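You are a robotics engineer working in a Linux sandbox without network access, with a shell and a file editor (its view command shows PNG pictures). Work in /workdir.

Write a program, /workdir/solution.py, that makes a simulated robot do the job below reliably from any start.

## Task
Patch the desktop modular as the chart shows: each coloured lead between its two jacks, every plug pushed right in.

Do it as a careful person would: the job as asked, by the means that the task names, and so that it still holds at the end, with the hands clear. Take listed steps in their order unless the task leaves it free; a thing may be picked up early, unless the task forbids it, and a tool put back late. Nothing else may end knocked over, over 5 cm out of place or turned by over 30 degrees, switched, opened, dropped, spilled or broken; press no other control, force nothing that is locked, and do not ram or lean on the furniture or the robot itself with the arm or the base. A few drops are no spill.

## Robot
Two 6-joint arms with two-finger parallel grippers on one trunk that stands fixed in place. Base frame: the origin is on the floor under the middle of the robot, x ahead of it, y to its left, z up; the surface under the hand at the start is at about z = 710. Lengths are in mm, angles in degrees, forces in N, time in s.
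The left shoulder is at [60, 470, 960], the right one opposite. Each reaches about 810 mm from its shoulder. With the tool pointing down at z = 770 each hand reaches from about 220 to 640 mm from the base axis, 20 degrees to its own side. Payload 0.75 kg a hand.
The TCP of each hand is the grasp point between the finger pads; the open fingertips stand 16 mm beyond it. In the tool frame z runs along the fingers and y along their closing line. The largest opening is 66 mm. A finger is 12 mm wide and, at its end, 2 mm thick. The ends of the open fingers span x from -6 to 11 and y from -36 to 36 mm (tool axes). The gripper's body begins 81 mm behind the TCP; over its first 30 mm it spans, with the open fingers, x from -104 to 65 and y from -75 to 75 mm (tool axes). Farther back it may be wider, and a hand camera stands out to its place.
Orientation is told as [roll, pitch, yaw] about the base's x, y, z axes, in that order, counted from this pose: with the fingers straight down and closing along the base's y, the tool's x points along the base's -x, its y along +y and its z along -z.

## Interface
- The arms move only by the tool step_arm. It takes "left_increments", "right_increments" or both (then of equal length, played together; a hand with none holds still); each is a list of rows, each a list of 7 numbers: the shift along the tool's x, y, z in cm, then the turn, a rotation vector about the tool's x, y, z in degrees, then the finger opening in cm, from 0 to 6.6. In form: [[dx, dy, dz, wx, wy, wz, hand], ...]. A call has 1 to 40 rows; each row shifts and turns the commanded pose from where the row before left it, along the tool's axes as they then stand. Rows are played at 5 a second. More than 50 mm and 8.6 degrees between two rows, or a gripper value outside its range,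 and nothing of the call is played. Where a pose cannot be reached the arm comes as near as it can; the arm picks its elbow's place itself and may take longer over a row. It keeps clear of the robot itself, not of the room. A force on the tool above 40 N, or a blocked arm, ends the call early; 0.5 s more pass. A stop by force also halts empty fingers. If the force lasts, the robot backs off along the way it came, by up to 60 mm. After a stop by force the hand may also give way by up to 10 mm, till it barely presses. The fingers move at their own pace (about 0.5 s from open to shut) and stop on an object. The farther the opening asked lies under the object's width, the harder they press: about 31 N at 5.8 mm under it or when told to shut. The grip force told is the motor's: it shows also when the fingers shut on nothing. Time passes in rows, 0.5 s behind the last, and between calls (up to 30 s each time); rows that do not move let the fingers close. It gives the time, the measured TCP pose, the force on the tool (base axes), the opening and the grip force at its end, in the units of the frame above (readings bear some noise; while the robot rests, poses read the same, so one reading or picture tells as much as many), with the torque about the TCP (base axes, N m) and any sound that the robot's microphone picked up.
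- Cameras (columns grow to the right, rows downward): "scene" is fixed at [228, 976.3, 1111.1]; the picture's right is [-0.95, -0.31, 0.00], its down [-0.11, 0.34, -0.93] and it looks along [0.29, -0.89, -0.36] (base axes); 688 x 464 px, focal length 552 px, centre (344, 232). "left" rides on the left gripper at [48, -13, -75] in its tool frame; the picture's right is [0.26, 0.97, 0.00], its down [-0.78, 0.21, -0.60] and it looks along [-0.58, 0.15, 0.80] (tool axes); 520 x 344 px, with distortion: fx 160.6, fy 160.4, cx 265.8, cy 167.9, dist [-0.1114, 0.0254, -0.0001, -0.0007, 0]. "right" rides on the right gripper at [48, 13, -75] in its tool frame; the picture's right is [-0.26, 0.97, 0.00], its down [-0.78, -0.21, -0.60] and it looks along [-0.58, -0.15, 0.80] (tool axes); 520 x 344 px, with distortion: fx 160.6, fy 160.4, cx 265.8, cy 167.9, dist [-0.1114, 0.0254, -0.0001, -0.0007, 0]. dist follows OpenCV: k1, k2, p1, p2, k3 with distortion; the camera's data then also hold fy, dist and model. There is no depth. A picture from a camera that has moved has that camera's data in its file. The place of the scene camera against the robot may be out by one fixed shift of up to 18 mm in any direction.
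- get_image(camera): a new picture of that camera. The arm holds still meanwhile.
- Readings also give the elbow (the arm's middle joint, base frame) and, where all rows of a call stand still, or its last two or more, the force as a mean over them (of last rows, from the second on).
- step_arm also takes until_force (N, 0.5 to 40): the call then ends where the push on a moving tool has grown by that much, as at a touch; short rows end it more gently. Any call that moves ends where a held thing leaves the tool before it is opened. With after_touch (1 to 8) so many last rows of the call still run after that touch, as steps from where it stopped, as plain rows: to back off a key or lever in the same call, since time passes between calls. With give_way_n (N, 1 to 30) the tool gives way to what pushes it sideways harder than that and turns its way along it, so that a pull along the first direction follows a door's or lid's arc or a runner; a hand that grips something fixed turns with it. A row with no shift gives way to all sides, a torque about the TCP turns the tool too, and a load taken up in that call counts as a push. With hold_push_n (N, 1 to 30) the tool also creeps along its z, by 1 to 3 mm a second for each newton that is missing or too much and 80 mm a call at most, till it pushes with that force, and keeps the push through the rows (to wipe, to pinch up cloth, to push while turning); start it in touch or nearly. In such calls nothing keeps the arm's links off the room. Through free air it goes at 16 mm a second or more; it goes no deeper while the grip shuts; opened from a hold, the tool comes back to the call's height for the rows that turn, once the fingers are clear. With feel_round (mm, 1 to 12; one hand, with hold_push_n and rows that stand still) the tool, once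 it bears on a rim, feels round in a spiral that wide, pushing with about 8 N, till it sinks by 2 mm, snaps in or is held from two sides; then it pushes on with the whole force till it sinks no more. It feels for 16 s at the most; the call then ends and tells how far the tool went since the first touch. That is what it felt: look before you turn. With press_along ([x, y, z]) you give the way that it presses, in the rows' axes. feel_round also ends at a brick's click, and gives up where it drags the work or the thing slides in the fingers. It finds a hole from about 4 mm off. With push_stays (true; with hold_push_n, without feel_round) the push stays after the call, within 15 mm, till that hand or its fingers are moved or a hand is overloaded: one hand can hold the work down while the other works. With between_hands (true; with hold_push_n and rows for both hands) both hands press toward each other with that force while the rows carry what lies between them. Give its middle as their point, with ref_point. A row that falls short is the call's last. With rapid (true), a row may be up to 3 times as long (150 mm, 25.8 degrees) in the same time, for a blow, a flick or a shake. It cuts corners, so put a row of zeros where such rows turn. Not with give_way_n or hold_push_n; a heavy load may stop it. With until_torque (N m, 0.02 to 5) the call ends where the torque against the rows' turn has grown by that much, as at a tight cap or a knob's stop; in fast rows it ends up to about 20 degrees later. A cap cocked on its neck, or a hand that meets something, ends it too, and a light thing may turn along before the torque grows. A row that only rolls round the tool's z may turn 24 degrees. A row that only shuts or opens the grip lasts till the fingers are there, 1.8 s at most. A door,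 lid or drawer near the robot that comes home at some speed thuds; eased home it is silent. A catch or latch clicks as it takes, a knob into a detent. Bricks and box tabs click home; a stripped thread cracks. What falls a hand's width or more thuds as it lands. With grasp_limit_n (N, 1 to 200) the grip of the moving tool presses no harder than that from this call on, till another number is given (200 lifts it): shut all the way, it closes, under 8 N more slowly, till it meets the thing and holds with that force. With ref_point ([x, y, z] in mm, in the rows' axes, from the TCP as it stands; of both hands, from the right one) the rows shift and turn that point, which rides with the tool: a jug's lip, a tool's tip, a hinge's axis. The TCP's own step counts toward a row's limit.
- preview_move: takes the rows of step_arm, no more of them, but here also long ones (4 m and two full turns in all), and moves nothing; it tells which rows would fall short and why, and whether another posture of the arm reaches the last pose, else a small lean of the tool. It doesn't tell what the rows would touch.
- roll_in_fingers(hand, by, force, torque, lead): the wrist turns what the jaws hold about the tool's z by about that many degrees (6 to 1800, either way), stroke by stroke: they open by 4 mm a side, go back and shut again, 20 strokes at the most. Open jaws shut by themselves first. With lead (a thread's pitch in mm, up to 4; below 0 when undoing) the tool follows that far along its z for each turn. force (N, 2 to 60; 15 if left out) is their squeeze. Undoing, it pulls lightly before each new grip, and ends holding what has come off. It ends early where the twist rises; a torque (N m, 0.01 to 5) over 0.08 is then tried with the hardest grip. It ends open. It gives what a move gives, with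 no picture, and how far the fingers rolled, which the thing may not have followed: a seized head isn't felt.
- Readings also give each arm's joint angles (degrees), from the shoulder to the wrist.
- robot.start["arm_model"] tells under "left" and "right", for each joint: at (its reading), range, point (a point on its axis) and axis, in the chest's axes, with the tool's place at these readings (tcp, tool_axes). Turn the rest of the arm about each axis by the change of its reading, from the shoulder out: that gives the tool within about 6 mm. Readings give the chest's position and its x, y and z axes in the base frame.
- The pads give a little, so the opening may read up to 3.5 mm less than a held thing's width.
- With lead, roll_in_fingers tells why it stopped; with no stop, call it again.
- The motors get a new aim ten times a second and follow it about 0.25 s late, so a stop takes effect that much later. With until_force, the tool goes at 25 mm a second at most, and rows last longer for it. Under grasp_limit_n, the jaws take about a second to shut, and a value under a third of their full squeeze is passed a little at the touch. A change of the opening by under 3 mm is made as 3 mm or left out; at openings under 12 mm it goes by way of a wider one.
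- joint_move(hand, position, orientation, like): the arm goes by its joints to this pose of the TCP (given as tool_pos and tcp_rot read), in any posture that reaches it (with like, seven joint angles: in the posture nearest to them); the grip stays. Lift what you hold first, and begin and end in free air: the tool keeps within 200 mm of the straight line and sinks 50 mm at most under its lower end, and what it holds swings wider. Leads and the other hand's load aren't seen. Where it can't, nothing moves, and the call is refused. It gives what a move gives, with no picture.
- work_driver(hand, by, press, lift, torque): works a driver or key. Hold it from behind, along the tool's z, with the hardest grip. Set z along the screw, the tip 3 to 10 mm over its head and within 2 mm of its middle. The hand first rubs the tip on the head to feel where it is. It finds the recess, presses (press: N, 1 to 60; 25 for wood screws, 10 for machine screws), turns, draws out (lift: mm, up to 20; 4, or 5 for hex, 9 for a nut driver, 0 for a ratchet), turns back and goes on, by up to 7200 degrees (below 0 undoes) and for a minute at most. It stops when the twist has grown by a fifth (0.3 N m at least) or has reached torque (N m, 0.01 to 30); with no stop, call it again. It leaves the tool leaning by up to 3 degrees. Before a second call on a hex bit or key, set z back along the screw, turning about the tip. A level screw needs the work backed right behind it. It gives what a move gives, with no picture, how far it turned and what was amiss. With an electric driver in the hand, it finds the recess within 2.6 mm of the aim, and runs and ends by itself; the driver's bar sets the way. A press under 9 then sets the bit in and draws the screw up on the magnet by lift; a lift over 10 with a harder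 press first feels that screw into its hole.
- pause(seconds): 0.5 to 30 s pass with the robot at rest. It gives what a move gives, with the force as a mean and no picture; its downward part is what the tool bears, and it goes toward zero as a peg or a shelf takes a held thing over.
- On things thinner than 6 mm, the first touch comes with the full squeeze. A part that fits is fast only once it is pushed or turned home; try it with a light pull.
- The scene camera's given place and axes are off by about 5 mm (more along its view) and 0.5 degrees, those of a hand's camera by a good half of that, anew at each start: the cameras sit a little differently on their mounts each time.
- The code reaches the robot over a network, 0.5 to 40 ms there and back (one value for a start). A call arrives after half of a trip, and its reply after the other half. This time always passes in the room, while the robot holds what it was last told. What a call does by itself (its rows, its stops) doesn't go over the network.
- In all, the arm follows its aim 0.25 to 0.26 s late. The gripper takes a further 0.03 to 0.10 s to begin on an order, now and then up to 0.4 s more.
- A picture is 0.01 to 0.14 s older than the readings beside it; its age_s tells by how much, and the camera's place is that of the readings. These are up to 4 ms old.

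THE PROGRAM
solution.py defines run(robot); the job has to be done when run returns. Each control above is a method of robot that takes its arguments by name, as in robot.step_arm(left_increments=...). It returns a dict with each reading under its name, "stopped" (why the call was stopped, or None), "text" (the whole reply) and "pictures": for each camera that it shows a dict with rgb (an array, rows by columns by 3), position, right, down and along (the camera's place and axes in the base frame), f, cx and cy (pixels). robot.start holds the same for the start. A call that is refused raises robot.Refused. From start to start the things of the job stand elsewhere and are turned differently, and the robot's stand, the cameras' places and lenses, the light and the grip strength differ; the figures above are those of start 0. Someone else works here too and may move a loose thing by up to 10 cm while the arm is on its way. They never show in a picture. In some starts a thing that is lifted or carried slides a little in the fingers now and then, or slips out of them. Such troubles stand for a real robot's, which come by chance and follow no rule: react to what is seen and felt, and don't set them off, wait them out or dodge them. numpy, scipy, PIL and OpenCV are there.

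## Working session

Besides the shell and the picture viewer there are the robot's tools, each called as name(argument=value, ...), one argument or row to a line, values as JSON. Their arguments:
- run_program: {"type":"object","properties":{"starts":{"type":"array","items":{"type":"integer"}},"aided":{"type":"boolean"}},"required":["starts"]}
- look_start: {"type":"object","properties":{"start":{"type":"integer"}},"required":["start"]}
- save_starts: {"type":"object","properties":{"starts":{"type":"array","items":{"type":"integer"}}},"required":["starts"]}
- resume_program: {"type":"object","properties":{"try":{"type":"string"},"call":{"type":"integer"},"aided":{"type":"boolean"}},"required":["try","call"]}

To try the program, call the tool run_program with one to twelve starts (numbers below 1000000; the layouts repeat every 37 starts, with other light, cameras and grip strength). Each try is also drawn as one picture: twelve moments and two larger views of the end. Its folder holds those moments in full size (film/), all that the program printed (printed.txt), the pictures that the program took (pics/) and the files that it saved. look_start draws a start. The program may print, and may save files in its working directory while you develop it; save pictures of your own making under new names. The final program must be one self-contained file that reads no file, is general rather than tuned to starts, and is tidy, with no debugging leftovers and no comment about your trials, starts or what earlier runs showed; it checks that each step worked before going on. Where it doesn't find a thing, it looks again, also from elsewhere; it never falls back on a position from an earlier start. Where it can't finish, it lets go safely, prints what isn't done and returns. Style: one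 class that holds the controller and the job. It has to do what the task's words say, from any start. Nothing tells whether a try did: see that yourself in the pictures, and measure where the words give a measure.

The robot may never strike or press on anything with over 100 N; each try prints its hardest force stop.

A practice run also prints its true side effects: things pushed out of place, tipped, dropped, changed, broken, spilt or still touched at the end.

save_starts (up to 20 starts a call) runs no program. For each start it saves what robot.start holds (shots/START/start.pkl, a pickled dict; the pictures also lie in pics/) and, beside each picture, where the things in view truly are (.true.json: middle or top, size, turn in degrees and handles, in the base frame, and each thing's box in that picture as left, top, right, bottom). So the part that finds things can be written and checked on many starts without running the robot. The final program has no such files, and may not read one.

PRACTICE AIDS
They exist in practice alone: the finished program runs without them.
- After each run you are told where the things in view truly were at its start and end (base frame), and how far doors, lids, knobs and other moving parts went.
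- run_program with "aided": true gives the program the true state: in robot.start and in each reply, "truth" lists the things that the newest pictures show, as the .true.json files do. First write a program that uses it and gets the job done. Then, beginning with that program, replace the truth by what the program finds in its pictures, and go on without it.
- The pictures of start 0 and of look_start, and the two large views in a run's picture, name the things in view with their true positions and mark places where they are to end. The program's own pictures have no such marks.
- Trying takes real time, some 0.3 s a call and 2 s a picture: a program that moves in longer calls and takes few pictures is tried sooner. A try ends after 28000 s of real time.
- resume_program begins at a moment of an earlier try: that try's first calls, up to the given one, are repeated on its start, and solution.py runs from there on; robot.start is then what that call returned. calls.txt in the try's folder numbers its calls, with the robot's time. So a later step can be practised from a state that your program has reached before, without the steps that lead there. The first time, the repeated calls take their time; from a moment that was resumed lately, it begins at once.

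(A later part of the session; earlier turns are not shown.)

```bash
cd /workdir && sed -n 330,570p src/30_class*
```

```text
    def picture(self, hand):
        """A picture from a hand's camera, with its true place and the part that the fingers leave free."""
        shot = self.robot.get_image(camera=hand)["pictures"][hand]
        u, _, v = np.linalg.svd(np.array([shot["right"], shot["down"], shot["along"]], float).T)
        tcp, axes = self.read_pose(hand)
        view = SimpleNamespace(hand=hand, rgb=np.asarray(shot["rgb"], np.float32), joints=self.read_joints[hand],
                               read_tool=(tcp, axes), mount=((shot["position"] - tcp) @ axes, axes.T @ u @ v),
                               focal=np.array([shot["f"], shot.get("fy", shot["f"])]),
                               centre=np.array([shot["cx"], shot["cy"]]),
                               distortion=np.array(shot.get("dist", np.zeros(5)), float))
        self.place_camera(view, self.errors[hand])
        view.free = self.free_of_fingers(view, self.opening(hand))
        return view

    @staticmethod
    def free_of_fingers(view, opening):
        hidden = np.zeros(view.rgb.shape[:2], np.uint8)
        tcp, axes = view.tool
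        for flip in (np.eye(3), MIRROR):
            for z in range(16, -70, -4):
                corners = np.concatenate([finger_section(opening, z), finger_section(opening, z - 4)])
                if z < -42:
                    corners = np.concatenate([corners, corners + [2, 22, 0], corners + [2, 45, 0]])
                pixels = np.clip(project(view, corners @ flip @ axes.T + tcp), -2000, 2000)
                cv2.fillConvexPoly(hidden, cv2.convexHull(pixels.astype(np.int32)), 1)
        return 1 - cv2.dilate(hidden, np.ones((9, 9))).astype(np.float32)

    def look_posture(self, hand, eye, target, spins, margin=45.0):
        """A posture with the camera at the eye and the target in the free part of its picture."""
        sight = np.array([-0.12, 0.1 * SIDE[hand], 1.0])
        now = self.joints(hand)
        for spin in spins:
            axes = about_z(spin) @ TOOL_DOWN
            axes = swing(axes @ sight, target - eye) @ axes
            found = [q for q in inverse(hand, eye - axes @ camera_place(hand), axes)
                     if self.clearance(hand, q) > margin]
            if found:
                return min(found, key=lambda q: np.abs(q - now).sum())
        return None

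    def look(self, hand, eye, target, spin=0.0, margin=45.0):
        """Take a picture of a target from about that eye; None if the hand can't get there."""
        self.park(OTHER[hand])
        eye, target = np.array(eye, float), np.array(target, float)
        inward = unit((SHOULDER * [1, -SIDE[hand], 1] - eye) * [1, 1, 0])
        for back in (0, 30, 60, 100, 150):
            posture = self.look_posture(hand, eye + back * (inward + 0.3 * UP), target,
                                        [spin + more for more in (0, 20, -20, 45, -45)], margin)
            if posture is not None and self.travel(hand, posture):
                return self.picture(hand)
        return None

    def park(self, hand):
        home = np.array([330.0, 430.0 * SIDE[hand], 990.0])
        if hand not in self.parked and self.travel(hand, min(inverse(hand, home, TOOL_DOWN), key=lambda q: abs(q[3]))):
            self.parked.add(hand)

    # ---- The panel, and the arms' errors

    def match_rings(self, view, reach):
        """Match the jacks to the rings of a picture, within a reach of where they are expected."""
        self.place_camera(view, self.errors[view.hand])
        expected = self.from_panel(JACK_PLACES)
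        rings = find_rings(view, expected.min(0) - reach - 60, expected.max(0) + reach + 30, self.panel[2])
        view.jacks, view.pixels = [], np.zeros((0, 2))
        if len(rings):
            bare = self.from_panel(BEFORE_JACKS)
            jacks, matches, view.shift = match_grid(expected[:, :2], bare[:, :2], rings[:, :2], reach)
            view.jacks, view.pixels = jacks, project(view, rings[matches])
        return len(view.jacks)

    def ring_misses(self, view):
        self.place_camera(view, self.errors[view.hand])
        return project(view, self.from_panel(JACK_PLACES[view.jacks])) - view.pixels

    def adjust(self):
        """Fit the panel's place and both arms' errors to all rings seen so far."""
        def misses(values):
            self.panel, self.errors = values[:4], {"left": values[4:16], "right": values[16:]}
            priors = [self.errors[hand] / ERROR_SIZE for hand in HANDS] + [[(self.panel[2] - DESK_Z - CASE_HEIGHT) / 3]]
            return np.concatenate(priors + [self.ring_misses(view).ravel() / 0.5 for view in self.ring_views])

        values = np.concatenate([self.panel, self.errors["left"], self.errors["right"]])
        for leniency in (10, 1):
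            values = least_squares(misses, values, loss="soft_l1", f_scale=leniency, max_nfev=12, ftol=1e-4).x
        misses(values)

    def learn_from(self, view):
        """Add the rings of a picture to the fit, unless they disagree with the others."""
        before = self.panel, self.errors
        self.ring_views.append(view)
        self.adjust()
        if (self.match_rings(view, 4) >= 5 and np.all(np.abs(self.errors[view.hand]) < 5 * ERROR_SIZE)
                and all(np.median(length(self.ring_misses(seen))) < 1.0 for seen in self.ring_views)):
            return True
        self.ring_views.pop()
        self.panel, self.errors = before
        return False

    def find_panel(self, hand, offsets):
        """Look for the whole field of jacks with one hand. A fit to any part of it serves to straighten the picture."""
        panel, errors, views = self.panel, self.errors, self.ring_views
        for x, y in offsets:
            target = panel[:3] + [x, y * SIDE[hand], 0]
            view = self.look(hand, target + [-60, 70 * SIDE[hand], 290], target)
            if view and self.match_rings(view, 100 if views else 250) >= 8:
                self.panel, self.ring_views = panel if views else panel + [*view.shift, 0, 0], views + [view]
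                self.adjust()
                self.ring_views = list(views)
                if self.match_rings(view, 100) >= 16 and self.learn_from(view):
                    return True
                self.panel, self.errors = panel, errors
        return False

    def refind_panel(self, hand):
        """Find the modular anew, by its dark top and then by its rings, in case it has been moved."""
        for y in (60, -20, 140):
            target = self.panel[:3] + [10, y * SIDE[hand], 0]
            view = self.look(hand, target + [-50, 50 * SIDE[hand], 250], target)
            if view and self.fit_panel(view):
                return True
        return False

    def fit_panel(self, view):
        grey = (np.clip(1.5 - 2 * length(self.tints(view)) / length(WOOD), -0.5, 0.5)
                - (view.rgb.mean(-1) > np.median(view.rgb))).astype(np.float32) * view.free
        spots = level_grid((-110, -230), (165, 235), 0, 9).reshape(-1, 3)
        inside = np.clip(-box_distance(spots[:, :2], PANEL_LOW, PANEL_HIGH) / 6, -1, 1)

        def on_panels(places, points):
            cos, sin = np.cos(np.radians(places[:, 2:])), np.sin(np.radians(places[:, 2:]))
            return np.stack([places[:, :1] + points[:, 0] * cos - points[:, 1] * sin,
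                             places[:, 1:2] + points[:, 0] * sin + points[:, 1] * cos, self.panel[2] + 0 * points[:, 0] * cos], -1)

        def score(places):
            return pick_up(grey + 0.5 * view.free, project(view, on_panels(places, spots))) @ inside

        before = self.panel
        places = block(np.arange(-120, 121, 15), np.arange(-120, 121, 15), (-16, -8, 0, 8, 16)) + before[[0, 1, 3]]
        place = climb(score, places[score(places).argmax()], (8, 8, 4))[0]
        self.panel = np.insert(place, 2, before[2])
        if self.match_rings(view, 14) < 4:
            self.panel = before
            return False
        place = least_squares(lambda place: (project(view, on_panels(place[None], JACK_PLACES[view.jacks])[0]) - view.pixels).ravel(),
                              place, loss="soft_l1").x
        self.panel = np.insert(place, 2, before[2])
        if np.abs(self.panel - before).max() < 2.5 and abs(place[2] - before[3]) < 0.8:
            self.panel = before
        return True

    def calibrate(self, hand):
        """Look at the jacks from all sorts of postures to learn the errors of an arm."""
        side = np.array([1, SIDE[hand], 1])
        offsets = itertools.cycle([(x, y) for y in (0, -90, 90) for x in (20, 80, -40)])
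        before = self.panel, self.errors, self.ring_views
        for _ in range(4):
            self.panel, self.errors, self.ring_views = *before[:2], list(before[2])
            if not self.find_panel(hand, itertools.islice(offsets, 9)):
                continue
            for eye, y, spin in [((-60, 90, 250), 30, -20), ((-20, 60, 190), 40, 45), ((-150, 110, 170), 60, 0),
                                 ((-110, 230, 170), 70, -60), ((20, 200, 190), 80, -110), ((-50, 110, 180), 90, -170),
                                 ((-130, 20, 190), 20, 170), ((-70, 170, 170), 90, 100)]:
                view = self.look(hand, self.from_panel(side * eye), self.from_panel(side * [0, y, 0]), spin * SIDE[hand])
                for reach in (14, 34) if view else ():
                    if self.match_rings(view, reach) >= 6 and self.learn_from(view):
                        break
            views = [view for view in self.ring_views if view.hand == hand and self.match_rings(view, 4) >= 5]
            if len(views) >= 6 and np.sum(np.bincount(np.concatenate([view.jacks for view in views])) >= 2) >= 15:
                self.ring_views = before[2] + views
                self.adjust()
                self.white[hand] = self.panel_tint(views)
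                return
        raise GiveUp(f"the {hand} arm could not be calibrated on the modular's jacks")

    def panel_tint(self, views):
        """The tint that a camera gives to the grey panel."""
        spots = self.from_panel(level_grid((-50, -170), (50, 170), 0, 4).reshape(-1, 3))
        seen = np.concatenate([pick_up(view.rgb, project(view, spots))[pick_up(view.free, project(view, spots)) > 0.99]
                               for view in views])
        return np.median(tint(seen), axis=0)

    def tints(self, view):
        return tint(cv2.GaussianBlur(view.rgb, (0, 0), 0.6)) - self.white[view.hand]

    # ---- The chart

    def chart_places(self, views):
        """Yield places where the chart may stand, going by its printed dots, the likeliest first."""
        maps = []
        for view in views:
            dark = -np.log(view.rgb.min(-1) + 30)
            paper = cv2.morphologyEx(dark, cv2.MORPH_OPEN, np.ones((15, 15)))
            dots = cv2.GaussianBlur(dark - paper, (0, 0), 1.5)
            maps.append((dots - cv2.GaussianBlur(dots, (0, 0), 6)) * view.free)

        def score(places):
            yaw = np.radians(places[:, 2:])
            sheet = CHART_DOTS @ about_y(CHART_LEAN - 90).T
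            dots = np.stack([places[:, :1] + sheet[:, 0] * np.cos(yaw) - sheet[:, 1] * np.sin(yaw),
                             places[:, 1:2] + sheet[:, 0] * np.sin(yaw) + sheet[:, 1] * np.cos(yaw),
                             self.desk_z() + sheet[:, 2] + 0 * yaw], -1)
            return sum(np.minimum(pick_up(dotted, project(view, dots)), 0.4).mean(1) for view, dotted in zip(views, maps))

        places = block(np.arange(120, 400, 5) + self.panel[0], np.arange(-150, 151, 5) + self.panel[1], range(-12, 13, 3))
        scores = np.concatenate([score(some) for some in np.array_split(places, 10)])
        for _ in range(4):
            place = climb(score, places[scores.argmax()], (3, 3, 1.5))[0]
            scores[length((places - places[scores.argmax()])[:, :2]) < 25] = -np.inf
            yield tuple(place)

    def chart_wiring(self, views, place):
        """The jacks that the chart marks with each colour."""
        origin, axes = self.chart_frame(*place)
        spots = (CHART_DOTS[:len(JACKS), None] + block((-3, 0, 3), (-3, 0, 3), (0,))) @ axes.T + origin
        seen = np.array([pick_up(view.free, project(view, spots)).min(1) > 0.99 for view in views])
        tints = np.array([pick_up(self.tints(view), project(view, spots)).mean(1) for view in views])
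        tints = (tints * seen[..., None]).sum(0) / np.maximum(seen.sum(0), 1)[:, None]
        wiring = {}
        for jack, value in zip(JACKS, tints):
            if length(value) > 0.25:
                wiring.setdefault(max(COLOURS, key=lambda name: unit(COLOURS[name]) @ value), []).append(jack)
        return wiring if seen.any(0).all() and wiring and all(len(pair) == 2 for pair in wiring.values()) else None

    def read_chart(self):
        views = []
        for hand, y, z in [(hand, y, z) for y, z in ((30, 860), (-60, 890), (90, 840)) for hand in HANDS[::-1]]:
            y = self.panel[1] + y * SIDE[hand]
            view = self.look(hand, [440, y + 30 * SIDE[hand], 1010], [740, y, z])
            views += [view] if view else []
            for place in self.chart_places(views) if view and len(views) >= 2 else ():
                wiring = self.chart_wiring(views, place)
                if wiring:
                    self.chart = place
                    return wiring
        raise GiveUp("the chart could not be read")
```

```bash
cd /workdir && cat src/50_plan*
```

```text
    # ---- Choosing how to move a plug

    def rate_way(self, hand, axes, positions, opening, but=None, tips_touch=False):
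        """Rate a straight approach through some TCP positions: (merit, postures at its start), or None."""
        postures = [inverse(hand, position, axes, 10) for position in positions]
        if not all(postures):
            return None
        starts = []
        for way in ([min(found, key=lambda q: np.abs(q - start).sum()) for found in postures] for start in postures[0]):
            bend = np.abs(np.array(way)[:, 4]).min()
            if bend > 9 and np.abs(np.diff(way, axis=0)).max() < 45:
                starts.append(way[0])
        if not starts:
            return None
        local = np.concatenate([finger_points(opening), BODY_POINTS])
        spare = 9.0 * tips_touch * (local[:, 2:] > 0) * UP
        points = np.concatenate([local @ axes.T + position + spare for position in positions[-2:]])
        room = self.room_distance(points, but).min()
        if room < 2:
            return None
        cables = self.plug_distance(points, but, 30, 35)
        stretch = length(positions[-1] - HAND_LENGTH * axes[:, 2] - SHOULDER * [1, -SIDE[hand], 1])
        merit = (min(room, 12) / 12 + 0.6 * min(bend, 28) / 28 - 1.4 * np.clip((stretch - 500) / 90, 0, 1) ** 2
                 + 0.5 * np.tanh(np.minimum(cables, 0).mean() / 1.5))
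        return merit, starts

    def jack_approaches(self, hand, jack, hold, opening=14.0, sweep=0):
        """Yield the ways in which a hand with a hold can come down on a jack."""
        place, depth = self.jack_place(jack), HOME if self.wiring_colour(jack) else STANDING + 7
        favourite, leeway = (SWEEP_SIDES[(self.setbacks["push", jack] - 1) // 2 % 4], 90) if sweep else (180, 900)
        for azimuth in range(60, 301, 10):
            outward = direction(azimuth, 0.0)
            axes = hold_axes(-UP, outward, hold.values[0])
            axes = swing(axes @ hold.axis, -UP) @ axes
            tcp = place - axes @ (hold.centre + PLUG_TIP * hold.axis)
            positions = [tcp + rise * UP for rise in (60, 5, -depth - 4)]
            positions += [place - axes @ FINGERTIP + sweep * reach * outward for reach in (15, -23) if sweep]
            rating = self.rate_way(hand, axes, positions, opening, jack, tips_touch=bool(sweep))
            if rating:
                mark = hand, jack, azimuth // 30
                merit = rating[0] - abs(azimuth - favourite) / leeway - 0.4 * self.setbacks[mark] - 0.25 * self.setbacks[hand, jack]
                yield SimpleNamespace(merit=merit, outward=outward, axes=axes, postures=rating[1], mark=mark)

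    def hooking(self, approach, jack, end):
        """The cost of having the hand on that side of a jack where the lead's other end is, so that it may hook the cable."""
        arch = (end - self.jack_place(jack)) * [1, 1, 0]
        return min(max(approach.outward @ unit(arch) - 0.1, 0) / 0.7, 1) * min(length(arch) / 150, 1)

    def jack_approach(self, hand, jack, hold, ends, opening=14.0, sweep=0, wariness=1.0):
        """The best way for a hand with a hold to come down on a jack, or None."""
        approaches = list(self.jack_approaches(hand, jack, hold, opening, sweep))
        for approach, end in itertools.product(approaches, ends):
            approach.merit -= wariness * self.hooking(approach, jack, end)
        return max(approaches, key=lambda approach: approach.merit, default=None)

    def other_ends(self, colour, jack=None):
        """Where a lead's other end is, as far as that is known, when one end is in a jack or in a hand."""
        return [self.jack_place(other) for other in self.jacks_with(colour) if other != jack] or self.last_seen.get(colour, [])[:1]

    def wiring_colour(self, jack):
        return next((colour for colour, jacks in self.wiring.items() if jack in jacks), None)

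    @staticmethod
    def desk_way(plug, tilt, roll, aside):
        """Hold, tool axes and TCP positions for taking a loose plug, with the hand rolled and shifted to one side of it."""
        hold = make_hold(tilt, False)
        outward = turn(roll * plug.axis) @ unit(UP - plug.axis * plug.axis[2])
        axes = hold_axes(plug.axis, outward, tilt)
        tcp = plug.centre - axes @ hold.centre + aside * unit(axes[:, 1] * [1, 1, 0])
        return hold, axes, [tcp + 55 * UP - 25 * plug.axis, tcp + 22 * UP, tcp]

    def desk_grasps(self, plug, tilts=(45, 40, 33, 25, 15)):
        """For each hand and tilt, the best way to take a loose plug."""
        for hand, tilt in itertools.product(HANDS, tilts):
            best = None
            for roll, aside in ((0, 0), (0, 3), (10, 0), (10, 3), (19, 1), (19, 4), (27, 5)):
                cost = (roll / 24) ** 2 + aside / 15 + ((45 - tilt) / 22) ** 2 / (1 + (45 - tilt) / 45)
                for side in (1, -1)[:1 + (roll + aside > 0)] if best is None or best.merit < 1.5 - cost else ():
                    hold, axes, positions = self.desk_way(plug, tilt, side * roll, side * aside)
                    rating = self.rate_way(hand, axes, positions, PLUG_OPENING, tips_touch=True)
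                    mark = hand, plug.colour, tilt, side * roll
                    merit = rating[0] - cost - 0.3 * self.setbacks[mark] if rating else None
                    if rating and (best is None or merit > best.merit):
                        best = SimpleNamespace(hand=hand, plug=plug, jack=None, hold=hold, lean=(side * roll, side * aside),
                                               mark=mark, postures=rating[1], merit=merit)
            if best:
                best.merit -= 0.4 * self.misses_at(plug)
                yield best

    def jack_grasps(self, jack, sweep=0):
        """For each hand and tilt, the best way to take a plug that stands in a jack.

        With a sweep of 1 or -1, there has to be room to draw the fingertips past it, forward or back.
        """
        ends = self.other_ends(self.standing[jack], jack)
        for hand, tilt in itertools.product(HANDS, (62, 54, 46) if sweep else (54, 46, 36)):
            hold = make_hold(tilt, True)
            approach = self.jack_approach(hand, jack, hold, ends, PLUG_OPENING, sweep, wariness=0.5)
            if approach:
                yield SimpleNamespace(hand=hand, plug=None, jack=jack, hold=hold, sweep=sweep, **vars(approach))

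    def push_grasps(self, jack):
        """Ways to grip a plug that is to be pushed home. One that stopped just short may have a cable under it."""
        failures = self.setbacks["push", jack]
        blocked = failures and self.depths[jack] > HOME - 6.5 and not self.seen_home[jack] and not self.is_hopeless(jack)
        return blocked and list(self.jack_grasps(jack, 1 if failures % 2 else -1)) or list(self.jack_grasps(jack))

    def is_hopeless(self, jack):
        """Whether a plug has been pushed in vain so often that it had better be drawn out and put in afresh."""
        return self.setbacks["push", jack] % 8 == 7 and not self.seen_home[jack]

    def dragged(self, place, jack):
        """Where a loose plug ends up when the other end of its lead is taken to a jack."""
        offset = (place - self.jack_place(jack)) * [1, 1, 0]
        return place - unit(offset) * max(length(offset) - LEAD_DRAG, 0)

    def drag_risk(self, place, jack):
        """From 0 to 1, how likely a loose plug is dragged to an awkward place when its lead goes to a jack."""
        if length((place - self.jack_place(jack))[:2]) < LEAD_DRAG - 30:
            return 0.0
        place = self.dragged(place, jack)
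        beside_case = box_distance(self.to_panel(place)[:2], CASE_LOW[:2], CASE_HIGH[:2])
        return float(np.clip(max(135 - beside_case, 110 - self.chart_distance(place)) / 60, 0, 1))

    def crowding(self, place, colour):
        """How much the other leads' loose plugs are in the way at a place."""
        return sum(max(1 - length(place - other) / 90, 0)
                   for name, others in self.last_seen.items() if name != colour for other in others)

    def landing_place(self, hand, colour):
        """A free place on a hand's side of the modular for the hanging end of a lead."""
        def cost(place):
            return (2 * self.crowding(place, colour) + max(100 - self.chart_distance(place + [40, 0, 0]), 0) / 30
                    + abs(place[0] - 500) / 150 + abs(self.to_panel(place)[1]) / 100)

        places = [self.from_panel(np.array([x, y * SIDE[hand], BARREL_RADIUS - CASE_HEIGHT]))
                  for x in range(20, 221, 20) for y in (340, 355, 370)]
        return min(places, key=cost)

    def tether(self, place, colour):
        """How far a place is from the jack in which a lead has a plug."""
        return max((length(place - self.jack_place(jack)) for jack in self.jacks_with(colour)), default=0)

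    def resting_places(self, hand, colour):
        """Yield places beside the modular where the held plug can be laid and easily taken again, the best first."""
        hold, now = self.held[hand], self.pose(hand)[0]
        options = []
        for x, y, yaw in itertools.product(range(-20, 181, 40), (-340, -300, -265, 265, 300, 340), range(-60, 61, 20)):
            centre, axis = self.from_panel(np.array([x, y, BARREL_RADIUS - CASE_HEIGHT])), direction(yaw, 0.0)
            if (self.tether(centre + PLUG_BACK * axis, colour) < LEAD_SPAN and centre[0] > 400
                    and self.chart_distance(centre + PLUG_TIP * axis) > 35):
                cost = 3 * self.crowding(centre, colour) + length(centre - now) / 300 + abs(yaw) / 100 - abs(y) / 150
                options.append((cost + self.setbacks["laid", x, y], len(options), centre, axis, ("laid", x, y)))
        for _, _, centre, axis, mark in sorted(options):
            axes = hold_axes(axis, UP, hold.values[0])
            axes = swing(axes @ hold.axis, axis) @ axes
            tcp = centre - axes @ hold.centre
            rating = self.rate_way(hand, axes, [tcp + rise * UP for rise in (60, 22, 0)], PLUG_OPENING, tips_touch=True)
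            if rating and any(self.desk_grasps(SimpleNamespace(centre=centre, axis=axis, colour=colour), (40,))):
                self.setbacks[mark] += 1
                yield SimpleNamespace(centre=centre, axes=axes, postures=rating[1])

    def showing_postures(self, hand, colour):
        """Postures in which the hand's camera sees the held plug's shaft against the bare desk, the handiest first."""
        hold, (now, axes) = self.held[hand], self.pose(hand)
        options, course = [], heading(axes[:, 2])
        for x, y, yaw, pitch in itertools.product((-30, 30, 90), range(-270, 271, 60), range(-100, 101, 25), (0, 20)):
            centre, axis = self.from_panel(np.array([x, y, 135.0 + 2 * pitch])), direction(yaw, pitch)
            axes = hold_axes(axis, direction(yaw, pitch + 90), hold.values[0])
            tcp = centre - axes @ hold.centre
            eye = tcp + axes @ camera_place(hand)
            sights = centre + np.outer((-15, 15, 50), axis) - eye
            behind = eye + sights * (self.desk_z() - eye[2]) / np.minimum(sights[:, 2:], -1)
            beside_case = box_distance(self.to_panel(behind)[:, :2], CASE_LOW[:2], CASE_HIGH[:2])
            tether = self.tether(centre + PLUG_BACK * axis - 50 * UP, colour)
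            if (tether < LEAD_SPAN and beside_case[1:].min() > 40 and self.chart_distance(behind).min() > 30
                    and box_distance(behind[:, :2], DESK_LOW, DESK_HIGH).max() < -20):
                cost = (length(tcp - now) + (abs(yaw) + abs(wrap(yaw - course))) / 2 + 5 * pitch
                        + 150 * (beside_case[0] < 45) + 4 * max(tether - 220, 0))
                options.append((cost, len(options), tcp, axes))
        for _, _, tcp, axes in sorted(options):
            postures = [q for q in inverse(hand, tcp, axes, 10) if abs(q[4]) > 9 and self.clearance(hand, q) > 30]
            if postures:
                yield postures

    def span(self, jack, other):
        return length(self.jack_place(jack) - self.jack_place(other))

    def rate_jacks(self, colour):
        """What it costs a hand to visit a jack while the lead's other end is in another, as a function of those three,
        and a table of what all moves cost from each jack to each of the lead's own. A move without any trouble costs 1.
        """
        ways = {}
        for hand, jack in itertools.product(HANDS, JACKS):
            holds = [make_hold(tilt, True) for tilt in (46, 36) if self.standing.get(jack, colour) == colour]
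            ways[hand, jack] = next(filter(None, (list(self.jack_approaches(hand, jack, hold, PLUG_OPENING)) for hold in holds)), [])

        @functools.cache
        def visit(hand, jack, other):
            end = self.jack_place(other)
            return min((FULL_MERIT - way.merit + self.hooking(way, jack, end) for way in ways[hand, jack]), default=np.inf)

        routes = collections.defaultdict(lambda: np.inf)
        for target, other in itertools.permutations(self.wiring[colour]):
            routes[target, target] = 0.0
            stops = [jack for jack in JACKS if jack == target or jack not in self.standing and 0 < self.span(jack, other) < LEAD_SPAN]
            for hand in HANDS * 2:
                onward = 1 + min(visit(hand, stop, other) + routes[stop, target] for stop in stops)
                for jack in set(JACKS) - self.seated:
                    routes[jack, target] = min(routes[jack, target], visit(hand, jack, other) + onward)
        return visit, routes

    def cost_after(self, colour, jack, partner, visit, routes):
        """The cost of the moves that a lead still needs with one plug in a jack.

        Its partner is the jack in which the other plug stands, or the place where that lies.
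        """
        costs = []
        for target, other in itertools.permutations(self.wiring[colour]):
            if isinstance(partner, tuple):
                span = self.span(jack, partner)
                rest = routes[partner, other] + (span / LEAD_SPAN) ** 2 / 4 if span < LEAD_SPAN else np.inf
            else:
                hand = "left" if self.to_panel(partner)[1] > 0 else "right"
                stops = [stop for stop in JACKS if 0 < self.span(stop, jack) < LEAD_SPAN]
                rest = (1 + 4 * (1 + self.setbacks["hoist", colour]) * self.drag_risk(partner, jack)
                        + min(visit(hand, stop, jack) + routes[stop, other] for stop in stops))
            costs.append(routes[jack, target] + rest + self.span(jack, target) / 2000)
        return min(costs)

    def best_move(self, colour, choices):
        """The cheapest move among some choices, or None.

        A choice has the grasps of one plug and its partner, or None for that if the lead is to be hoisted.
        """
        best, ratings = None, self.rate_jacks(colour)
        for grasps, partner in choices:
            for hand in {grasp.hand for grasp in grasps}:
                end = self.landing_place(hand, colour) if partner is None else partner
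                ends = [self.jack_place(end) if isinstance(end, tuple) else end]
                jacks = [jack for jack in JACKS if jack not in self.standing or partner is None and jack == grasps[0].jack]
                options = [(self.cost_after(colour, jack, end, *ratings) + FULL_MERIT - grasp.merit, jack, grasp)
                           for jack in jacks for grasp in grasps if grasp.hand == hand]
                for cost, jack, grasp in sorted(options, key=lambda option: option[0]):
                    approach = cost < (best.cost if best else np.inf) and self.jack_approach(hand, jack, grasp.hold, ends)
                    if approach and (best is None or cost + FULL_MERIT - approach.merit < best.cost):
                        best = SimpleNamespace(grasp=grasp, jack=jack, hoist=partner is None,
                                               cost=cost + FULL_MERIT - approach.merit)
        return best

    def plan_move(self, colour):
        """The best next move for a lead: a grasp, the jack to take the plug to, and whether to hoist the lead on the way.

        No plug is pushed home while the other end is loose: by a plug that just stands, the lead can still be hoisted.
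        The plug that has stood longer is pushed first, since it may have been pulled out meanwhile.
        """
        jacks = self.jacks_with(colour)
        if set(jacks) == set(self.wiring[colour]):
            moves = [SimpleNamespace(grasp=grasp, jack=jack, hoist=False,
                                     cost=self.setbacks["push", jack] + rank / 2 - grasp.merit / 4)
                     for rank, jack in enumerate(jacks) if jack not in self.seated for grasp in self.push_grasps(jack)]
            return min(moves, key=lambda move: move.cost, default=None)
        if len(jacks) == 2:
            return self.best_move(colour, [(list(self.jack_grasps(jack)), other) for jack, other in itertools.permutations(jacks)
                                           if jack not in self.wiring[colour]])
        hoists = self.setbacks["hoist", colour]
        may_hoist = bool(jacks) and jacks[0] not in self.seated and hoists < 4
        plugs = self.find_plugs(colour, thorough=not may_hoist)
        grasps = [[grasp for grasp in self.desk_grasps(plug) if not may_hoist or grasp.merit > 0.5 - 0.25 * hoists] for plug in plugs]
        move = self.best_move(colour, [(some, jacks[0] if jacks else None) for some in grasps])
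        if not move and not may_hoist:
            grasps = [grasp for plug in plugs for grasp in self.desk_grasps(plug, (33, 18, 3, -15, -30))]
            move = grasps and SimpleNamespace(grasp=max(grasps, key=lambda grasp: grasp.merit), jack=None, hoist=not jacks)
        return move or self.best_move(colour, [(list(self.jack_grasps(jack)), None) for jack in jacks])

    def spare_jacks(self, hand, colour, source):
        """Free jacks in which the held plug could stand, the one that it came from first."""
        merits = {}
        for jack in JACKS:
            if jack not in self.standing and self.tether(self.jack_place(jack), colour) < LEAD_SPAN:
                approach = self.jack_approach(hand, jack, self.held[hand], self.other_ends(colour))
                if approach:
                    merits[jack] = approach.merit + (jack == source) - length(self.jack_place(jack) - self.pose(hand)[0]) / 500
        return sorted(merits, key=merits.get, reverse=True)
```

```bash
cd /workdir && sed -n 252,290p src/60_job*; cat dev_all.py dev_cfg.py mk.sh; cat dev_wrap.py | head -150
```

```text
    def hoist(self, hand, colour):
        """Lift the held plug until its lead hangs free, and set the other end down where it is easy to take."""
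        wanted, now = self.landing_place(hand, colour), self.joints(hand)
        stray = self.last_seen[colour][0] - self.landed[colour] if colour in self.landed and self.last_seen[colour] else 0 * UP
        place = wanted - np.clip(stray / 2, -45, 45) * [1, 0.5, 0] * (length(stray) < 220)
        postures = next(filter(None, (inverse(hand, place + [-40, 0, 300], hold_axes(direction(yaw * SIDE[hand], 0.0), UP, 50))
                                      for yaw in (0, -15, 15, -30, 30))), None)
        if postures:
            middle = min(postures, key=lambda q: np.abs(q - now).sum())
            top, *way = [placed(hand, middle, place + offset * [1, SIDE[hand], 1]) for offset in HOIST_WAY]
            if self.travel(hand, top):
                self.play(hand, [self.command[hand]], rest=8)
                self.go(hand, way, stride=15, rest=2)
                self.last_seen[colour], self.landed[colour], self.failed_picks[colour] = [wanted], place, []
                if self.has_barrel(hand) and not is_firm(self.measure_hold(hand, colour)):
                    self.inspect_hold(hand, colour)

    def hover(self, hand, jack):
        """Hold the plug upright over a jack; a snagged one only if it is there already. Gives a picture from there, or None."""
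        tip, place, wrist = self.tip_of(hand), self.jack_place(jack), None
        if hand not in self.snagged or length(self.point_of(hand, tip) - place) > 90:
            approach = self.jack_approach(hand, jack, self.held[hand], self.other_ends(self.in_work))
            if not (approach and self.travel_to_any(hand, approach.postures) and self.has_barrel(hand)):
                return None
            self.setbacks[approach.mark] += 0.5
            wrist = self.wrist_for(hand, tip, place - 3 * UP, approach.axes)
        if self.guide(hand, tip, place + 22 * UP, wrist, 2.5):
            return self.picture(hand)
        self.shift(hand, 40 * UP)
        return None

    def enter_jack(self, hand, jack):
        """Bring the held plug's tip into a jack. Gives the place of the jack's mouth and the depth, or None."""
        view, mouth = self.arrive_at(hand, jack, lambda: self.hover(hand, jack))
        if view is None:
            return None
        if self.setbacks[hand, jack] >= 2 or self.setbacks["push", jack]:
            self.clear_mouth(hand, mouth, 18 if self.setbacks["push", jack] else 11)
        entry = self.find_hole(hand, mouth)
def run(robot):
    global T0
    b = Dev(robot); T0 = time.time()
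    try: b.patch(); b.finish()
    except TimeoutError: print('dev cap')
    except Exception: LOG.append(traceback.format_exc()); print(traceback.format_exc()[-300:])
    print('seated', len(b.seated), 'moves', len(b.states), 'setbacks', sum(b.setbacks.values()), 'real', round(time.time() - T0)); b.dump()
    if FINALE: finale(b); b.dump()
LIMIT = 6000; FINALE = True; MOVES = 60
#!/bin/bash
cd /workdir; cat src/*.py > job.py
if [ -n "$1" ]; then cat job.py dev_wrap.py "$@" > solution.py; else cp job.py solution.py; fi
python3 -c "import solution"


# ---------------- dev wrapper
import pickle, time, traceback, copy, resource
T0 = time.time(); LIMIT = 2700; MOVES = 45
np.set_printoptions(suppress=True, linewidth=250, precision=1)
LOG = []
class Spy:
    def __init__(s, robot): s.r = robot; s.n = 0; s.start = robot.start; s.Refused = robot.Refused; s.truth = None; s.calls = []
    def __getattr__(s, name):
        def f(**kw):
            try: out = getattr(s.r, name)(**kw)
            except s.Refused as e: LOG.append(f'{s.n}    REFUSED {name} {np.array(kw.get("position", 0))} {np.array(kw.get("like", 0))} {str(e)[:160]}'); raise
            s.n += 1
            if name == 'get_image': s.truth = out.get('truth')
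            else:
                s.calls.append((s.n, name, {k: v for k, v in out.items() if k not in ('pictures', 'truth', 'text')}))
                if out['stopped'] or 'out of reach' in out['text']: LOG.append(f'{s.n}    STOP {name} {str(out["stopped"] or out["text"][out["text"].index("out of reach"):].split(chr(10))[0])[:200]!r}')
                if out.get('heard'): LOG.append(f'{s.n}    heard {out["heard"]}')
            return out
        return f
def brief(x):
    if isinstance(x, (float, np.floating)): return f'{x:.2f}'
    if isinstance(x, np.ndarray): return str(x) if x.ndim < 2 else 'R'
    if isinstance(x, SimpleNamespace):
        if hasattr(x, 'focal'): return f'view{x.n}'
        if hasattr(x, 'hoist'): return f'{brief(x.grasp)} to {x.jack}{" HOIST" if x.hoist else ""}'
        if hasattr(x, 'hold'): return f'grasp({x.hand} tilt {x.hold.values[0]:.0f} {x.jack or (x.lean, brief(x.plug))} m {x.merit:.1f})'
        if hasattr(x, 'edges'): return f'hold({x.values} p {x.paint:.2f} m {getattr(x, "metal", 9):.2f} e {x.edges:.2f})'
        if hasattr(x, 'parts'): return f'plug({x.centre.round()} yaw {x.values[3]:.0f} pitch {x.values[4]:.0f} s {x.score:.2f})'
        return 'ns'
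    if isinstance(x, (list, tuple)) and not all(isinstance(y, int) for y in x): return '(' + ', '.join(map(brief, x)) + ')'
    return str(x)
class Dev(Patcher):
    def __init__(s, robot):
        s.views = []; s.tag = ''; s.states = {}
        super().__init__(Spy(robot))
    def picture(s, hand):
        v = super().picture(hand); v.n = s.robot.n; v.truth = s.robot.truth; v.tag = s.tag; v.open = s.opening(hand); v.hold = s.held[hand]; v.standing = dict(s.standing); v.seated = set(s.seated); s.views.append(v)
        for old in s.views[-9:-8]:
            keep = any(old is r for r in s.ring_views)
            for k in ('cues', 'contrasts') + (() if keep else ('rgb', 'free')): vars(old).pop(k, None)
        return v
    def play(s, hand, poses, rest=0):
        r = super().play(hand, poses, rest)
        if s.robot.calls: s.robot.calls[-1] += ((hand, posed(hand, s.read_joints[hand], *s.command[hand]) - s.read_joints[hand], s.lags[hand].copy(), s.tag),)
        return r
    def plan_move(s, colour):
        s.states[s.robot.n] = copy.deepcopy({k: v for k, v in vars(s).items() if k not in ('robot', 'views', 'states', 'ring_views', 'reading', 'read_joints', 'aim')})
        LOG.append(f'{s.robot.n} ==== {colour}  t {time.time() - T0:.0f} cpu {time.process_time():.0f} rss {resource.getrusage(0).ru_maxrss // 1000}'); s.dump(False)
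        if time.time() - T0 > LIMIT or len(s.states) > MOVES: raise TimeoutError('dev cap')
        return super().plan_move(colour)
    def dump(s, full=True):
        open('log.txt', 'w').write('\n'.join(LOG) + '\n')
        if not full: return
        V = [{k: x for k, x in vars(v).items() if k in ('hand','joints','read_tool','focal','centre','distortion','mount','position','axes','tool','n','truth','tag','open','jacks','pixels','colour','hold','standing','seated','mouth')} for v in s.views]
        pickle.dump(dict(views=V, panel=s.panel, errors=s.errors, chart=s.chart, white=s.white, calls=s.robot.calls, states=s.states), open('log.pkl', 'wb'))
def trace(name, only_false=False, show=lambda s, a: ''):
    inner = getattr(Dev, name, None)
    if inner is None: return
    def f(s, *a, **k):
        old = s.tag
        if not only_false: s.tag = name
        r = inner(s, *a, **k); s.tag = old
        if not (only_false and r): LOG.append(f'{s.robot.n}  {name} {show(s, a)} -> {brief(r)}')
        return r
    setattr(Dev, name, f)
def tr(s, a):
    if a and len(a) == 3 and s.robot.truth and isinstance(a[1], tuple): return str(a[1]) + str([(t['centre'][2], t.get('tilt')) for t in s.robot.truth if t['name'].endswith('plug') and length((s.jack_place(a[1]) - t['centre'])[:2]) < 20]).replace('.0', '')
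    c = s.views[-1].colour if s.views and hasattr(s.views[-1], 'colour') else '?'
    return str([(t['centre'], t.get('tilt')) for t in s.robot.truth if t['name'] == c + ' patch plug']).replace('.0', '') if s.robot.truth else ''
for n in ('take_loose', 'take_standing', 'grip_standing', 'read_chart', 'clear_mouth', 'lead_order', 'inspect'): trace(n)
trace('lay_down', show=lambda s, a: brief(s.last_seen[a[1]]))
trace('survey', show=lambda s, a: {k: [p[:2].round().tolist() for p in v] for k, v in s.last_seen.items()})
for n in ('find_plugs', 'measure_standing'): trace(n, show=tr)
trace('plan_move'); trace('enter_jack', show=lambda s, a: f'{a[1]} q {s.joints(a[0]).round()}')
trace('calibrate', show=lambda s, a: f'{s.panel} {s.errors[a[0]]} {len(s.ring_views)}')
trace('close_on', show=lambda s, a: f'{s.opening(a[0])} ' + (f'tilt {s.held[a[0]].values[0]:.1f} pad {s.held[a[0]].pad}' if s.held[a[0]] else ''))
trace('measure_hold', show=lambda s, a: f'open {s.opening(a[0])}')
def local(s, h, d): return d @ about_z(heading(s.pose(h)[1][:, 2]))
trace('lower', show=lambda s, a: f'at {local(s, a[0], s.point_of(a[0], a[1]) - getattr(s, "aim", a[2]) if s.held[a[0]] else s.point_of(a[0], a[1]) - a[2])} F {s.force(a[0])}')
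_fh = Dev.find_hole
def fh(s, hand, aim):
    s.aim = aim; v = s.views[-1]; LOG.append(f'{s.robot.n}  ring {len(getattr(v, "jacks", []))} {aim - min((s.jack_place(j) for j in JACKS), key=lambda p: length(p - aim))}')
    r = _fh(s, hand, aim); del s.aim; return r
Dev.find_hole = fh
trace('sight_jack_', show=lambda s, a: f'{len(a[0].jacks)} off {brief(s.ring_offset(a[0], a[1]))} #')
trace('ring_offset_', show=lambda s, a: f'{len(a[0].jacks)}')
_slide, _play = Dev.slide, Dev.play
def play(s, hand, poses, rest=0):
    r = _play(s, hand, poses, rest)
    if s.tag == 'slide':
        h = s.held[hand]; d = local(s, hand, s.point_of(hand, h.centre + h.axis * ((h.pad - h.centre) @ h.axis)) - s.mouth)
        s.steps.append(f'{s.mouth[2] - s.point_of(hand, s.tip_of(hand))[2]:.0f}{"~" if len(poses) > 1 else ":"}{s.down:.0f}({d[0]:.1f},{d[1]:.1f})')
    return r
_pa = Dev.pushing_aim
def pa(s, hand, point, goal, idle, down, side=(0, 0, 0)): s.down = down; return _pa(s, hand, point, goal, idle, down, side)
def slide(s, hand, mouth, depth, limit):
    s.mouth, s.steps, old, s.tag = mouth, [], s.tag, 'slide'; r = _slide(s, hand, mouth, depth, limit); s.tag = old
    LOG.append(f'{s.robot.n}  slide {depth:.0f} ' + ' '.join(s.steps) + (' SNAP' if s.heard("snap") else '' if r > -99 else ' ASTRAY')); return r
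Dev.play, Dev.slide, Dev.pushing_aim = play, slide, pa
_touch = Dev.touch
def touch(s, hand, point, spot):
    r = _touch(s, hand, point, spot); LOG.append(f'{s.robot.n}  T {local(s, hand, r - getattr(s, "aim", spot))}'); return r
Dev.touch = touch
trace('is_caught'); trace('hoist', show=lambda s, a: brief(s.last_seen.get(a[1])) + str(s.snagged or '')); trace('follow', True, lambda s, a: f'{a[0]} at {s.pose(a[0])[0].round()} snag {s.snagged} open {s.opening(a[0])}'); trace('deliver'); trace('forget', show=lambda s, a: a[0])
_strain = Dev.strain
def strain(s, hand):
    r = _strain(s, hand)
    if r > 12: LOG.append(f'{s.robot.n}  strain {r:.0f} F {s.force(hand).round()}')
    return r
Dev.strain = strain
trace('sweep', show=lambda s, a: f'{a[2] @ s.pose(a[0])[1][:, 2] > 0} hd {heading(a[2]):.0f} end {local(s, a[0], s.point_of(a[0], FINGERTIP) - a[1])}'); trace('shows_plug')
trace('refind_panel', show=lambda s, a: f'{s.panel}'); trace('inspect_hold'); trace('hover', True)
trace('travel', True, lambda s, a: f'{a[0]} {s.joints(a[0]).round()} to {a[1].round()}')
trace('swing_to', show=lambda s, a: f'{a[0]} to {a[1].round()}')
trace('guide', True, lambda s, a: f'miss {a[2] - s.point_of(a[0], a[1])} F {s.force(a[0])} q {s.joints(a[0]).round()}')
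def finale(b):
    if b.robot.truth is None: return
    T = {}
    try:
        for h in HANDS:
            for eye, y in (((-120, 90, 280), 40), ((-170, 130, 190), 90), ((-170, 20, 190), 30), ((-10, 100, 230), 90), ((-60, 280, 190), 100)):
                b.tag = 'end'; v = b.look(h, b.from_panel(np.array(eye) * [1, SIDE[h], 1]), b.from_panel(np.array([0, y*SIDE[h], 0])))
                for t in (v.truth if v else []):
                    if t['name'].endswith('plug'): T[t['name'], round(t['centre'][0]/15), round(t['centre'][1]/15)] = t
            b.park(h)
        ok = set()
        for t in T.values():
            j = min(JACKS, key=lambda j: length(b.jack_place(j) - t['centre'])); c = t['name'].split()[0]
            if j in b.wiring.get(c, []) and t['centre'][2] <= 755 and t['tilt'] < 6: ok.add(j)
            else: LOG.append(f'BAD {c} {j} {t["centre"]} {t["tilt"]}')
        print('TRUE OK', len(ok), 'of 12'); LOG.append(f'TRUE OK {len(ok)} believed {len(b.seated)}')
    except Exception: LOG.append(traceback.format_exc())
```

```bash
cd /workdir && cat lg.py; grep -n "ASTRAY" runs/03[2-5]*/log.txt | cut -c1-260
```

```text
import sys,re
run=sys.argv[1]; lo,hi=(int(sys.argv[2]),int(sys.argv[3])) if len(sys.argv)>3 else (0,1e9); FULL=len(sys.argv)>4
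num=lambda s:[float(x) for x in re.findall(r'-?\d+\.?\d*(?:e-?\d+)?',s)]
out=[]
for l in open(f'runs/{run}/log.txt').read().split('\n'):
    m=re.match(r'(\d+) +(\S+) *(.*)',l)
    if not m:
        if l.strip(): out.append('\n'+l[:200])
        continue
    n,k,r=int(m[1]),m[2],m[3]
    if not lo<=n<=hi: continue
    pre,_,res=r.rpartition('->'); res=res.strip(); t=None
    if k=='====': t=f'\n{n} {r.split()[0][:3]}:'
    elif k=='plan_move':
        g=re.match(r'grasp\((\w)\w+ tilt (\S+) (.*) m (\S+)\) to (.*)',res)
        if not g: t='NO MOVE'
        else:
            v=num(g[3]); src=f'{v[0]:.0f}{v[1]:.0f}' if len(v)==2 else f'[{v[2]:.0f},{v[3]:.0f}'+(f',{v[4]:.0f}' if v[4]>722 else '')+f' y{(v[5]+180)%360-180:.0f}'+(f' r{v[0]:.0f}' if v[0] else '')+']'
            t=f'{g[1].upper()}{g[2]} {src} m{g[4]}>'+re.sub(r'[(), ]','',g[5])
    elif k=='find_plugs': t=('notfound'+re.sub(r'[ ]','',pre)) if res=='()' else (f'F{re.sub(" ","",pre)}' if FULL else None)
    elif k=='measure_hold':
        v=num(res); t=f'C{v[0]:.0f},{v[1]:.0f}'+('' if v[-3]>.5 and v[-2]>.55 and v[-1]>.6 else f'(p{v[-3]:.1f} m{v[-2]:.1f} e{v[-1]:.1f})')
    elif k=='measure_standing':
        v=num(res); z=num(pre)[2:]; t=f'M{v[0]:.0f}@{v[1]:.1f}'+(f'/{784-z[0]:.0f}'+(f't{z[1]:.0f}' if z[1]>4 else '') if z else '')
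    elif k=='close_on': w=float(res); t=None if 11.2<w<13 else f'width{w:.1f}'
    elif k=='T': v=num(r); t=f'T({v[0]:.1f},{v[1]:.1f},{v[2]:.1f})' if FULL else f'T{v[2]:.0f}'
    elif k=='slide':
        st=r.split(); tail=[x for x in st if x in('SNAP','ASTRAY')]; d=st[0]; st=[x if FULL else re.sub(r'\(.*','',x) for x in st[1:] if x not in tail]
        if FULL: t=f's{d} '+' '.join(st+tail)
        elif d in('37','4'): t=('push' if d=='37' else 'pull')+(st[-1] if st else '-')+''.join(tail)
        elif st: t='s'+st[-1]+''.join(tail)
    elif k=='is_caught': t=f'W{pre.strip()}'+('' if res=='True' else 'FALSE')
    elif k=='STOP': t='OOR' if 'out of reach' in r else 'FORCE' if 'passed its limit' in r else 'STOP:'+r[35:90]
    elif k=='heard': t=None if 'snap' in r else 'heard '+r
    elif k in('take_loose','take_standing'): t=None if res=='True' else k+'FAIL'
    elif k=='grip_standing': t='gripFAIL' if res=='None' else None
    elif k=='enter_jack': t='enterFAIL' if res=='None' else None
    elif k=='deliver': t='' if res=='None' else '='+re.sub(r'[(), ]','',res)
    elif k=='hoist': t='hoist'+str([round(x) for x in num(pre)[:2]]).replace(' ','')+(' SNAG' if '{' in pre else '')
    elif k=='lay_down': t='LAY'+str([round(x) for x in num(pre)[:3]]).replace(' ','')
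    elif k=='guide': v=num(pre); t=f'guideFAIL({v[0]:.0f},{v[1]:.0f},{v[2]:.0f})'
    elif k=='follow': t='SNAG'+str([round(x) for x in num(pre)[:3]]).replace(' ','') if '{' in pre else None
    elif k=='lower': t='L'+str(num(pre)[:3]).replace(' ','') if FULL else None
    elif k=='ring': t='R'+r.replace('  ',' ') if FULL else None
    elif k=='calibrate': t='P'+str([round(x) for x in num(pre)[:4]]).replace(' ','') if lo==0 and not out else None
    elif k in('survey','read_chart','lead_order','swing_to'): t=None
    elif k in('clear_mouth','inspect_hold','hover','travel','inspect'): t=k+('FAIL' if k in('hover','travel') else '')
    elif k=='sweep': t='SWEEP'+('+' if 'True' in pre else '-')+pre.split('hd')[1].replace('  ',' ').replace(' end ','').strip()
    elif k=='shows_plug': t='seen' if res=='True' else 'unseen'
    elif k=='strain': t='strain'+r.split()[0]
    elif k=='refind_panel': t='refind'+str([round(x) for x in num(pre)[:4]]).replace(' ','')+res[0]
    else: t=k+' '+r[:100]
    if t: out.append(t)
print(re.sub(r'(T-?\d+)( T-?\d+)+',lambda m:'T'+m[0].replace(' T',',')[1:],' '.join(out)))
runs/032_start37/log.txt:402:1201  slide 37 15:1(2.8,-0.9) 18:1(3.0,0.2) 21:3(2.1,-0.8) 24:4(2.7,-1.2) 28:4(3.1,-1.7) 30:3(3.8,-0.3) 30:3(3.8,-0.1) 30~7(3.6,0.1) 31~10(4.0,-1.0) 33~12(5.1,-1.3) ASTRAY
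runs/034_start130/log.txt:544:1455  slide 12 6:1(7.3,0.6) 7:1(8.3,0.8) 8:4(8.7,2.2) 19:7(4.2,6.5) ASTRAY
runs/035_start172/log.txt:579:1638  slide 37 30:1(-0.1,0.4) 31~8(-1.2,0.6) 31~11(-1.2,0.7) 31~15(-1.3,0.7) 31~18(-1.4,1.0) 32~21(-2.2,0.6) 35~24(-4.7,-0.4) 36:23(-4.7,-0.1) 38~30(-5.5,-0.5) ASTRAY
runs/035_start178/log.txt:57:170  slide 12 10:1(1.9,1.1) 11:2(2.1,-0.3) 11:5(2.2,-0.0) 17~7(5.9,2.4) ASTRAY
runs/035_start183/log.txt:59:196  slide 37 15:1(3.5,-0.8) 16:1(3.5,-0.9) 16:4(3.6,-0.8) 18:6(3.4,-0.6) 18:5(3.3,-0.6) 19~9(4.0,-0.0) 20~12(5.0,-0.1) ASTRAY
```

```bash
cd /workdir && python3 lg.py 035_start178 100 700 | cut -c1-900; sed -n 48,66p runs/035_start178/log.txt | cut -c1-220; python3 lg.py 035_start183 150 330 | cut -c1-700
```

```text
=01 
100 yel: L36 01 m1.6>01HOIST M12@0.9/12 pull-1:-1 forget (0, 1) -> None C33,-0 hoist[468,392] T-3 s10:2 s19~12 W =01 
137 yel: L33 [539,318 y53] m0.6>10 C42,0 C44,0 inspect_hold T-4 s8:1 s17~7ASTRAY FORCE enterFAIL FORCE SNAG[422,146,793] travelFAIL travelFAIL travelFAIL travelFAIL travelFAIL inspect_hold travelFAIL travelFAIL travelFAIL travelFAIL LAY[423,150,766] 
177 yel: strain15 strain36 SNAG[438,160,893] L36 01 m1.5>01HOIST refind[394,54,743,2]T M19@0.9/18 pull-2:-9 forget (0, 1) -> None FORCE SNAG[383,205,866] travelFAIL hoist[423,150] SNAG travelFAIL travelFAIL travelFAIL travelFAIL travelFAIL travelFAIL travelFAIL travelFAIL travelFAIL travelFAIL travelFAIL travelFAIL travelFAIL travelFAIL travelFAIL refind[394,54,743,2]F enterFAIL travelFAIL travelFAIL travelFAIL travelFAIL travelFAIL travelFAIL inspect_hold travelFAIL travelFAIL travelFAIL travelFAIL travelFAIL travelFAIL travelFAIL travelFAIL travelFAIL travelFAIL travelFAIL travelFAIL travelFAIL travelFAIL travelFAIL refind[394,54,743,2]F enterFAIL travelFAIL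 travelFAIL travelFAIL travelFAIL travelFAIL travelFAIL inspect_hold travelFAIL travelFAIL travelFAIL travelFAIL travelFAIL travelFAIL travelFAIL travelFAIL travelFAIL travelFAIL travelFAIL travelFAIL travelFAIL travelFAIL travelFAI
233 yel: L45 [486,319,737 y-108] m1.6>01HOIST take_looseFAIL 
255 yel: L40 [499,260,747 y-97] m1.6>01HOIST width3.6 take_looseFAIL 
269 yel: L40 [494,362,761 y110 r-10] m1.2>01HOIST take_looseFAIL 
275 yel: L45 [497,277,739 y-112 r10] m1.0>01HOIST take_looseFAIL 
285 yel: L33 [497,363,754 y111 r-10] m0.8>01HOIST width1.3 take_looseFAIL 
301 yel: L40 [504,281,741 y-105 r10] m1.0>01HOIST take_looseFAIL 
312 yel: L45 [504,275,734 y-107 r-10] m0.5>01HOIST guideFAIL(-2,1,-8) take_looseFAIL 
325 yel: L45 [504,280,740 y-105] m0.1>01HOIST take_looseFAIL 
336 red: R45 [453,-382 y-21] m1.4>50HOIST C46,1 C46,-0 hoist[487,-283] refind[440,162,743,-6]T T-6 s12:1 s8:-1 enterFAIL C45,0 inspect_hold T2,-3 s9:1 s14:1 WFALSE C44,0 inspect_hold T-5 s11:1 s15:1 WFALSE C44,0 inspect_hold T-4 s12:2 s10:-1 WFALSE C44,1 inspect_hold LAY[425,-179,719] 
433 red: R40 [396,-266 y-62] m1.3>51HOIST C40,0 C40,0 hoist[504,-187] T-5 s10:1 s15:1 WFALSE C33,-1 inspect_hold T-6 clear_mouth T-6 s9:1 s13:1 WFALSE C41,0 inspect_hold T-1,-6 s8:1 s15:5 W =42 
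508 red: R33 [471,-92 y-6] m1.2>52 C33,1 T-5 s9:1 s13:1 WFALSE C34,1 inspect_hold T-4 clear_mouth T-4 s8:1 s19:3 WFALSE C34,0 inspect_hold T-2 s10:3 s15~7 W =41 
595 red: L36 41 m1.4>30 M17@0.9 pull-5:-11 forget (4, 1) -> None C35,0 inspect_hold T-2 s2:5 T-2,-2,-3 s1:1 T-2,-2,-4 s10:1 s14:3 W =30 
669 red: L36 42 m1.6>12 M16@0.7 pull-1:-4 forget (4, 2) -> None T2,0 s7:1 s13:3 M17@0.7 seen 
BAD blue (3, 2) [399.0, 193.0, 754.0] 0 
BAD blue (4, 1) [434.0, 127.0, 754.0] 0 
BAD orange (4, 2) [392.0, 131.0, 766.0] 1 
BAD yellow (3, 2) [349.0, 197.0, 723.0] 74 
BAD yellow (0, 0) [587.0, 472.0, 725.0] 72 
BAD purple (5, 0) [636.0, -157.0, 717.0] 90 
BAD purple (5, 0) [630.0, -188.0, 717.0] 90 
BAD green (0, 2) [421.0, 378.0, 771.0] 1 
BAD green (0, 0) [504.0, 368.0, 772.0] 1 
TRUE OK 1 believed 5
151  lower at [ 0.6 -1.5 -2.5] F [-8.   6.   9.2] -> 2.47
152  close_on 11.8 tilt 33.0 pad [ 1.  -0.   9.5] -> 11.80
154  measure_hold open 11.8 -> hold([42.4  0.4 -0.6  1.9  1.3] p 0.67 m 0.80 e 0.72)
157  measure_hold open 11.8 -> hold([43.7  0.3 -1.8  1.7  2.1] p 0.77 m 0.77 e 0.74)
157  inspect_hold  -> None
157  take_loose  -> True
162  ring 3 [-0.6  0.1 -0. ]
165  T [ 1.1  0.5 -4. ]
166  slide 7 8:1(1.7,1.3)
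170  slide 12 10:1(1.9,1.1) 11:2(2.1,-0.3) 11:5(2.2,-0.0) 17~7(5.9,2.4) ASTRAY
171    STOP step_arm 'stopped in row 4 (left hand): the force on the tool passed its limit at 40 N (the readings are from after the stop); the commanded pose is now the measured one'
172  swing_to left to [ 58.  47.  81. -47.  72. 124.] -> True
172  enter_jack (1, 0) q [ 58.  47.  81. -47.  72. 124.] -> None
173    STOP step_arm 'stopped in row 3 (left hand): the force on the tool passed its limit at 40 N (the readings are from after the stop); the commanded pose is now the measured one'
174  swing_to left to [ 58.  47.  82. -47.  70. 125.] -> True
175  follow left at [422. 146. 793.] snag {'left'} open 11.8 -> False
175  travel left [ 58.  47.  81. -47.  71. 125.] to [ 45.  44.  68. -24. 105. -33.] -> False
175  travel left [ 58.  47.  81. -47.  71. 125.] to [ 50.  17. 116. -48.  66. -52.] -> False
175  travel left [ 58.  47.  81. -47.  71. 125.] to [ 50.  17. 116. 132. -66. 128.] -> False
LAY[438,301,720] 
156 yel: L40 [440,307 y39] m1.3>10 C40,1 T-3 s8:1 s14:6 M18@0.9/15 seen push20~12ASTRAY W =10 
203 yel: L36 01 m1.6>01 M16@0.9/15 push30:12SNAP M30@0.8/30 
227 yel: R36 10 m1.5>10 M21@0.9/19 push33:13SNAP M32@0.6/30 
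254 red: R45 [647,-404 y18] m1.1>50HOIST C46,0 C45,-1 hoist[540,-407] T-1,0,-1 s9:1 s17~9 W =50 
314 red: R45 [528,-358 y-21] m1.4>30 
BAD purple (5, 1) [391.0, -195.0, 771.0] 1 
TRUE OK 9 believed 10
```

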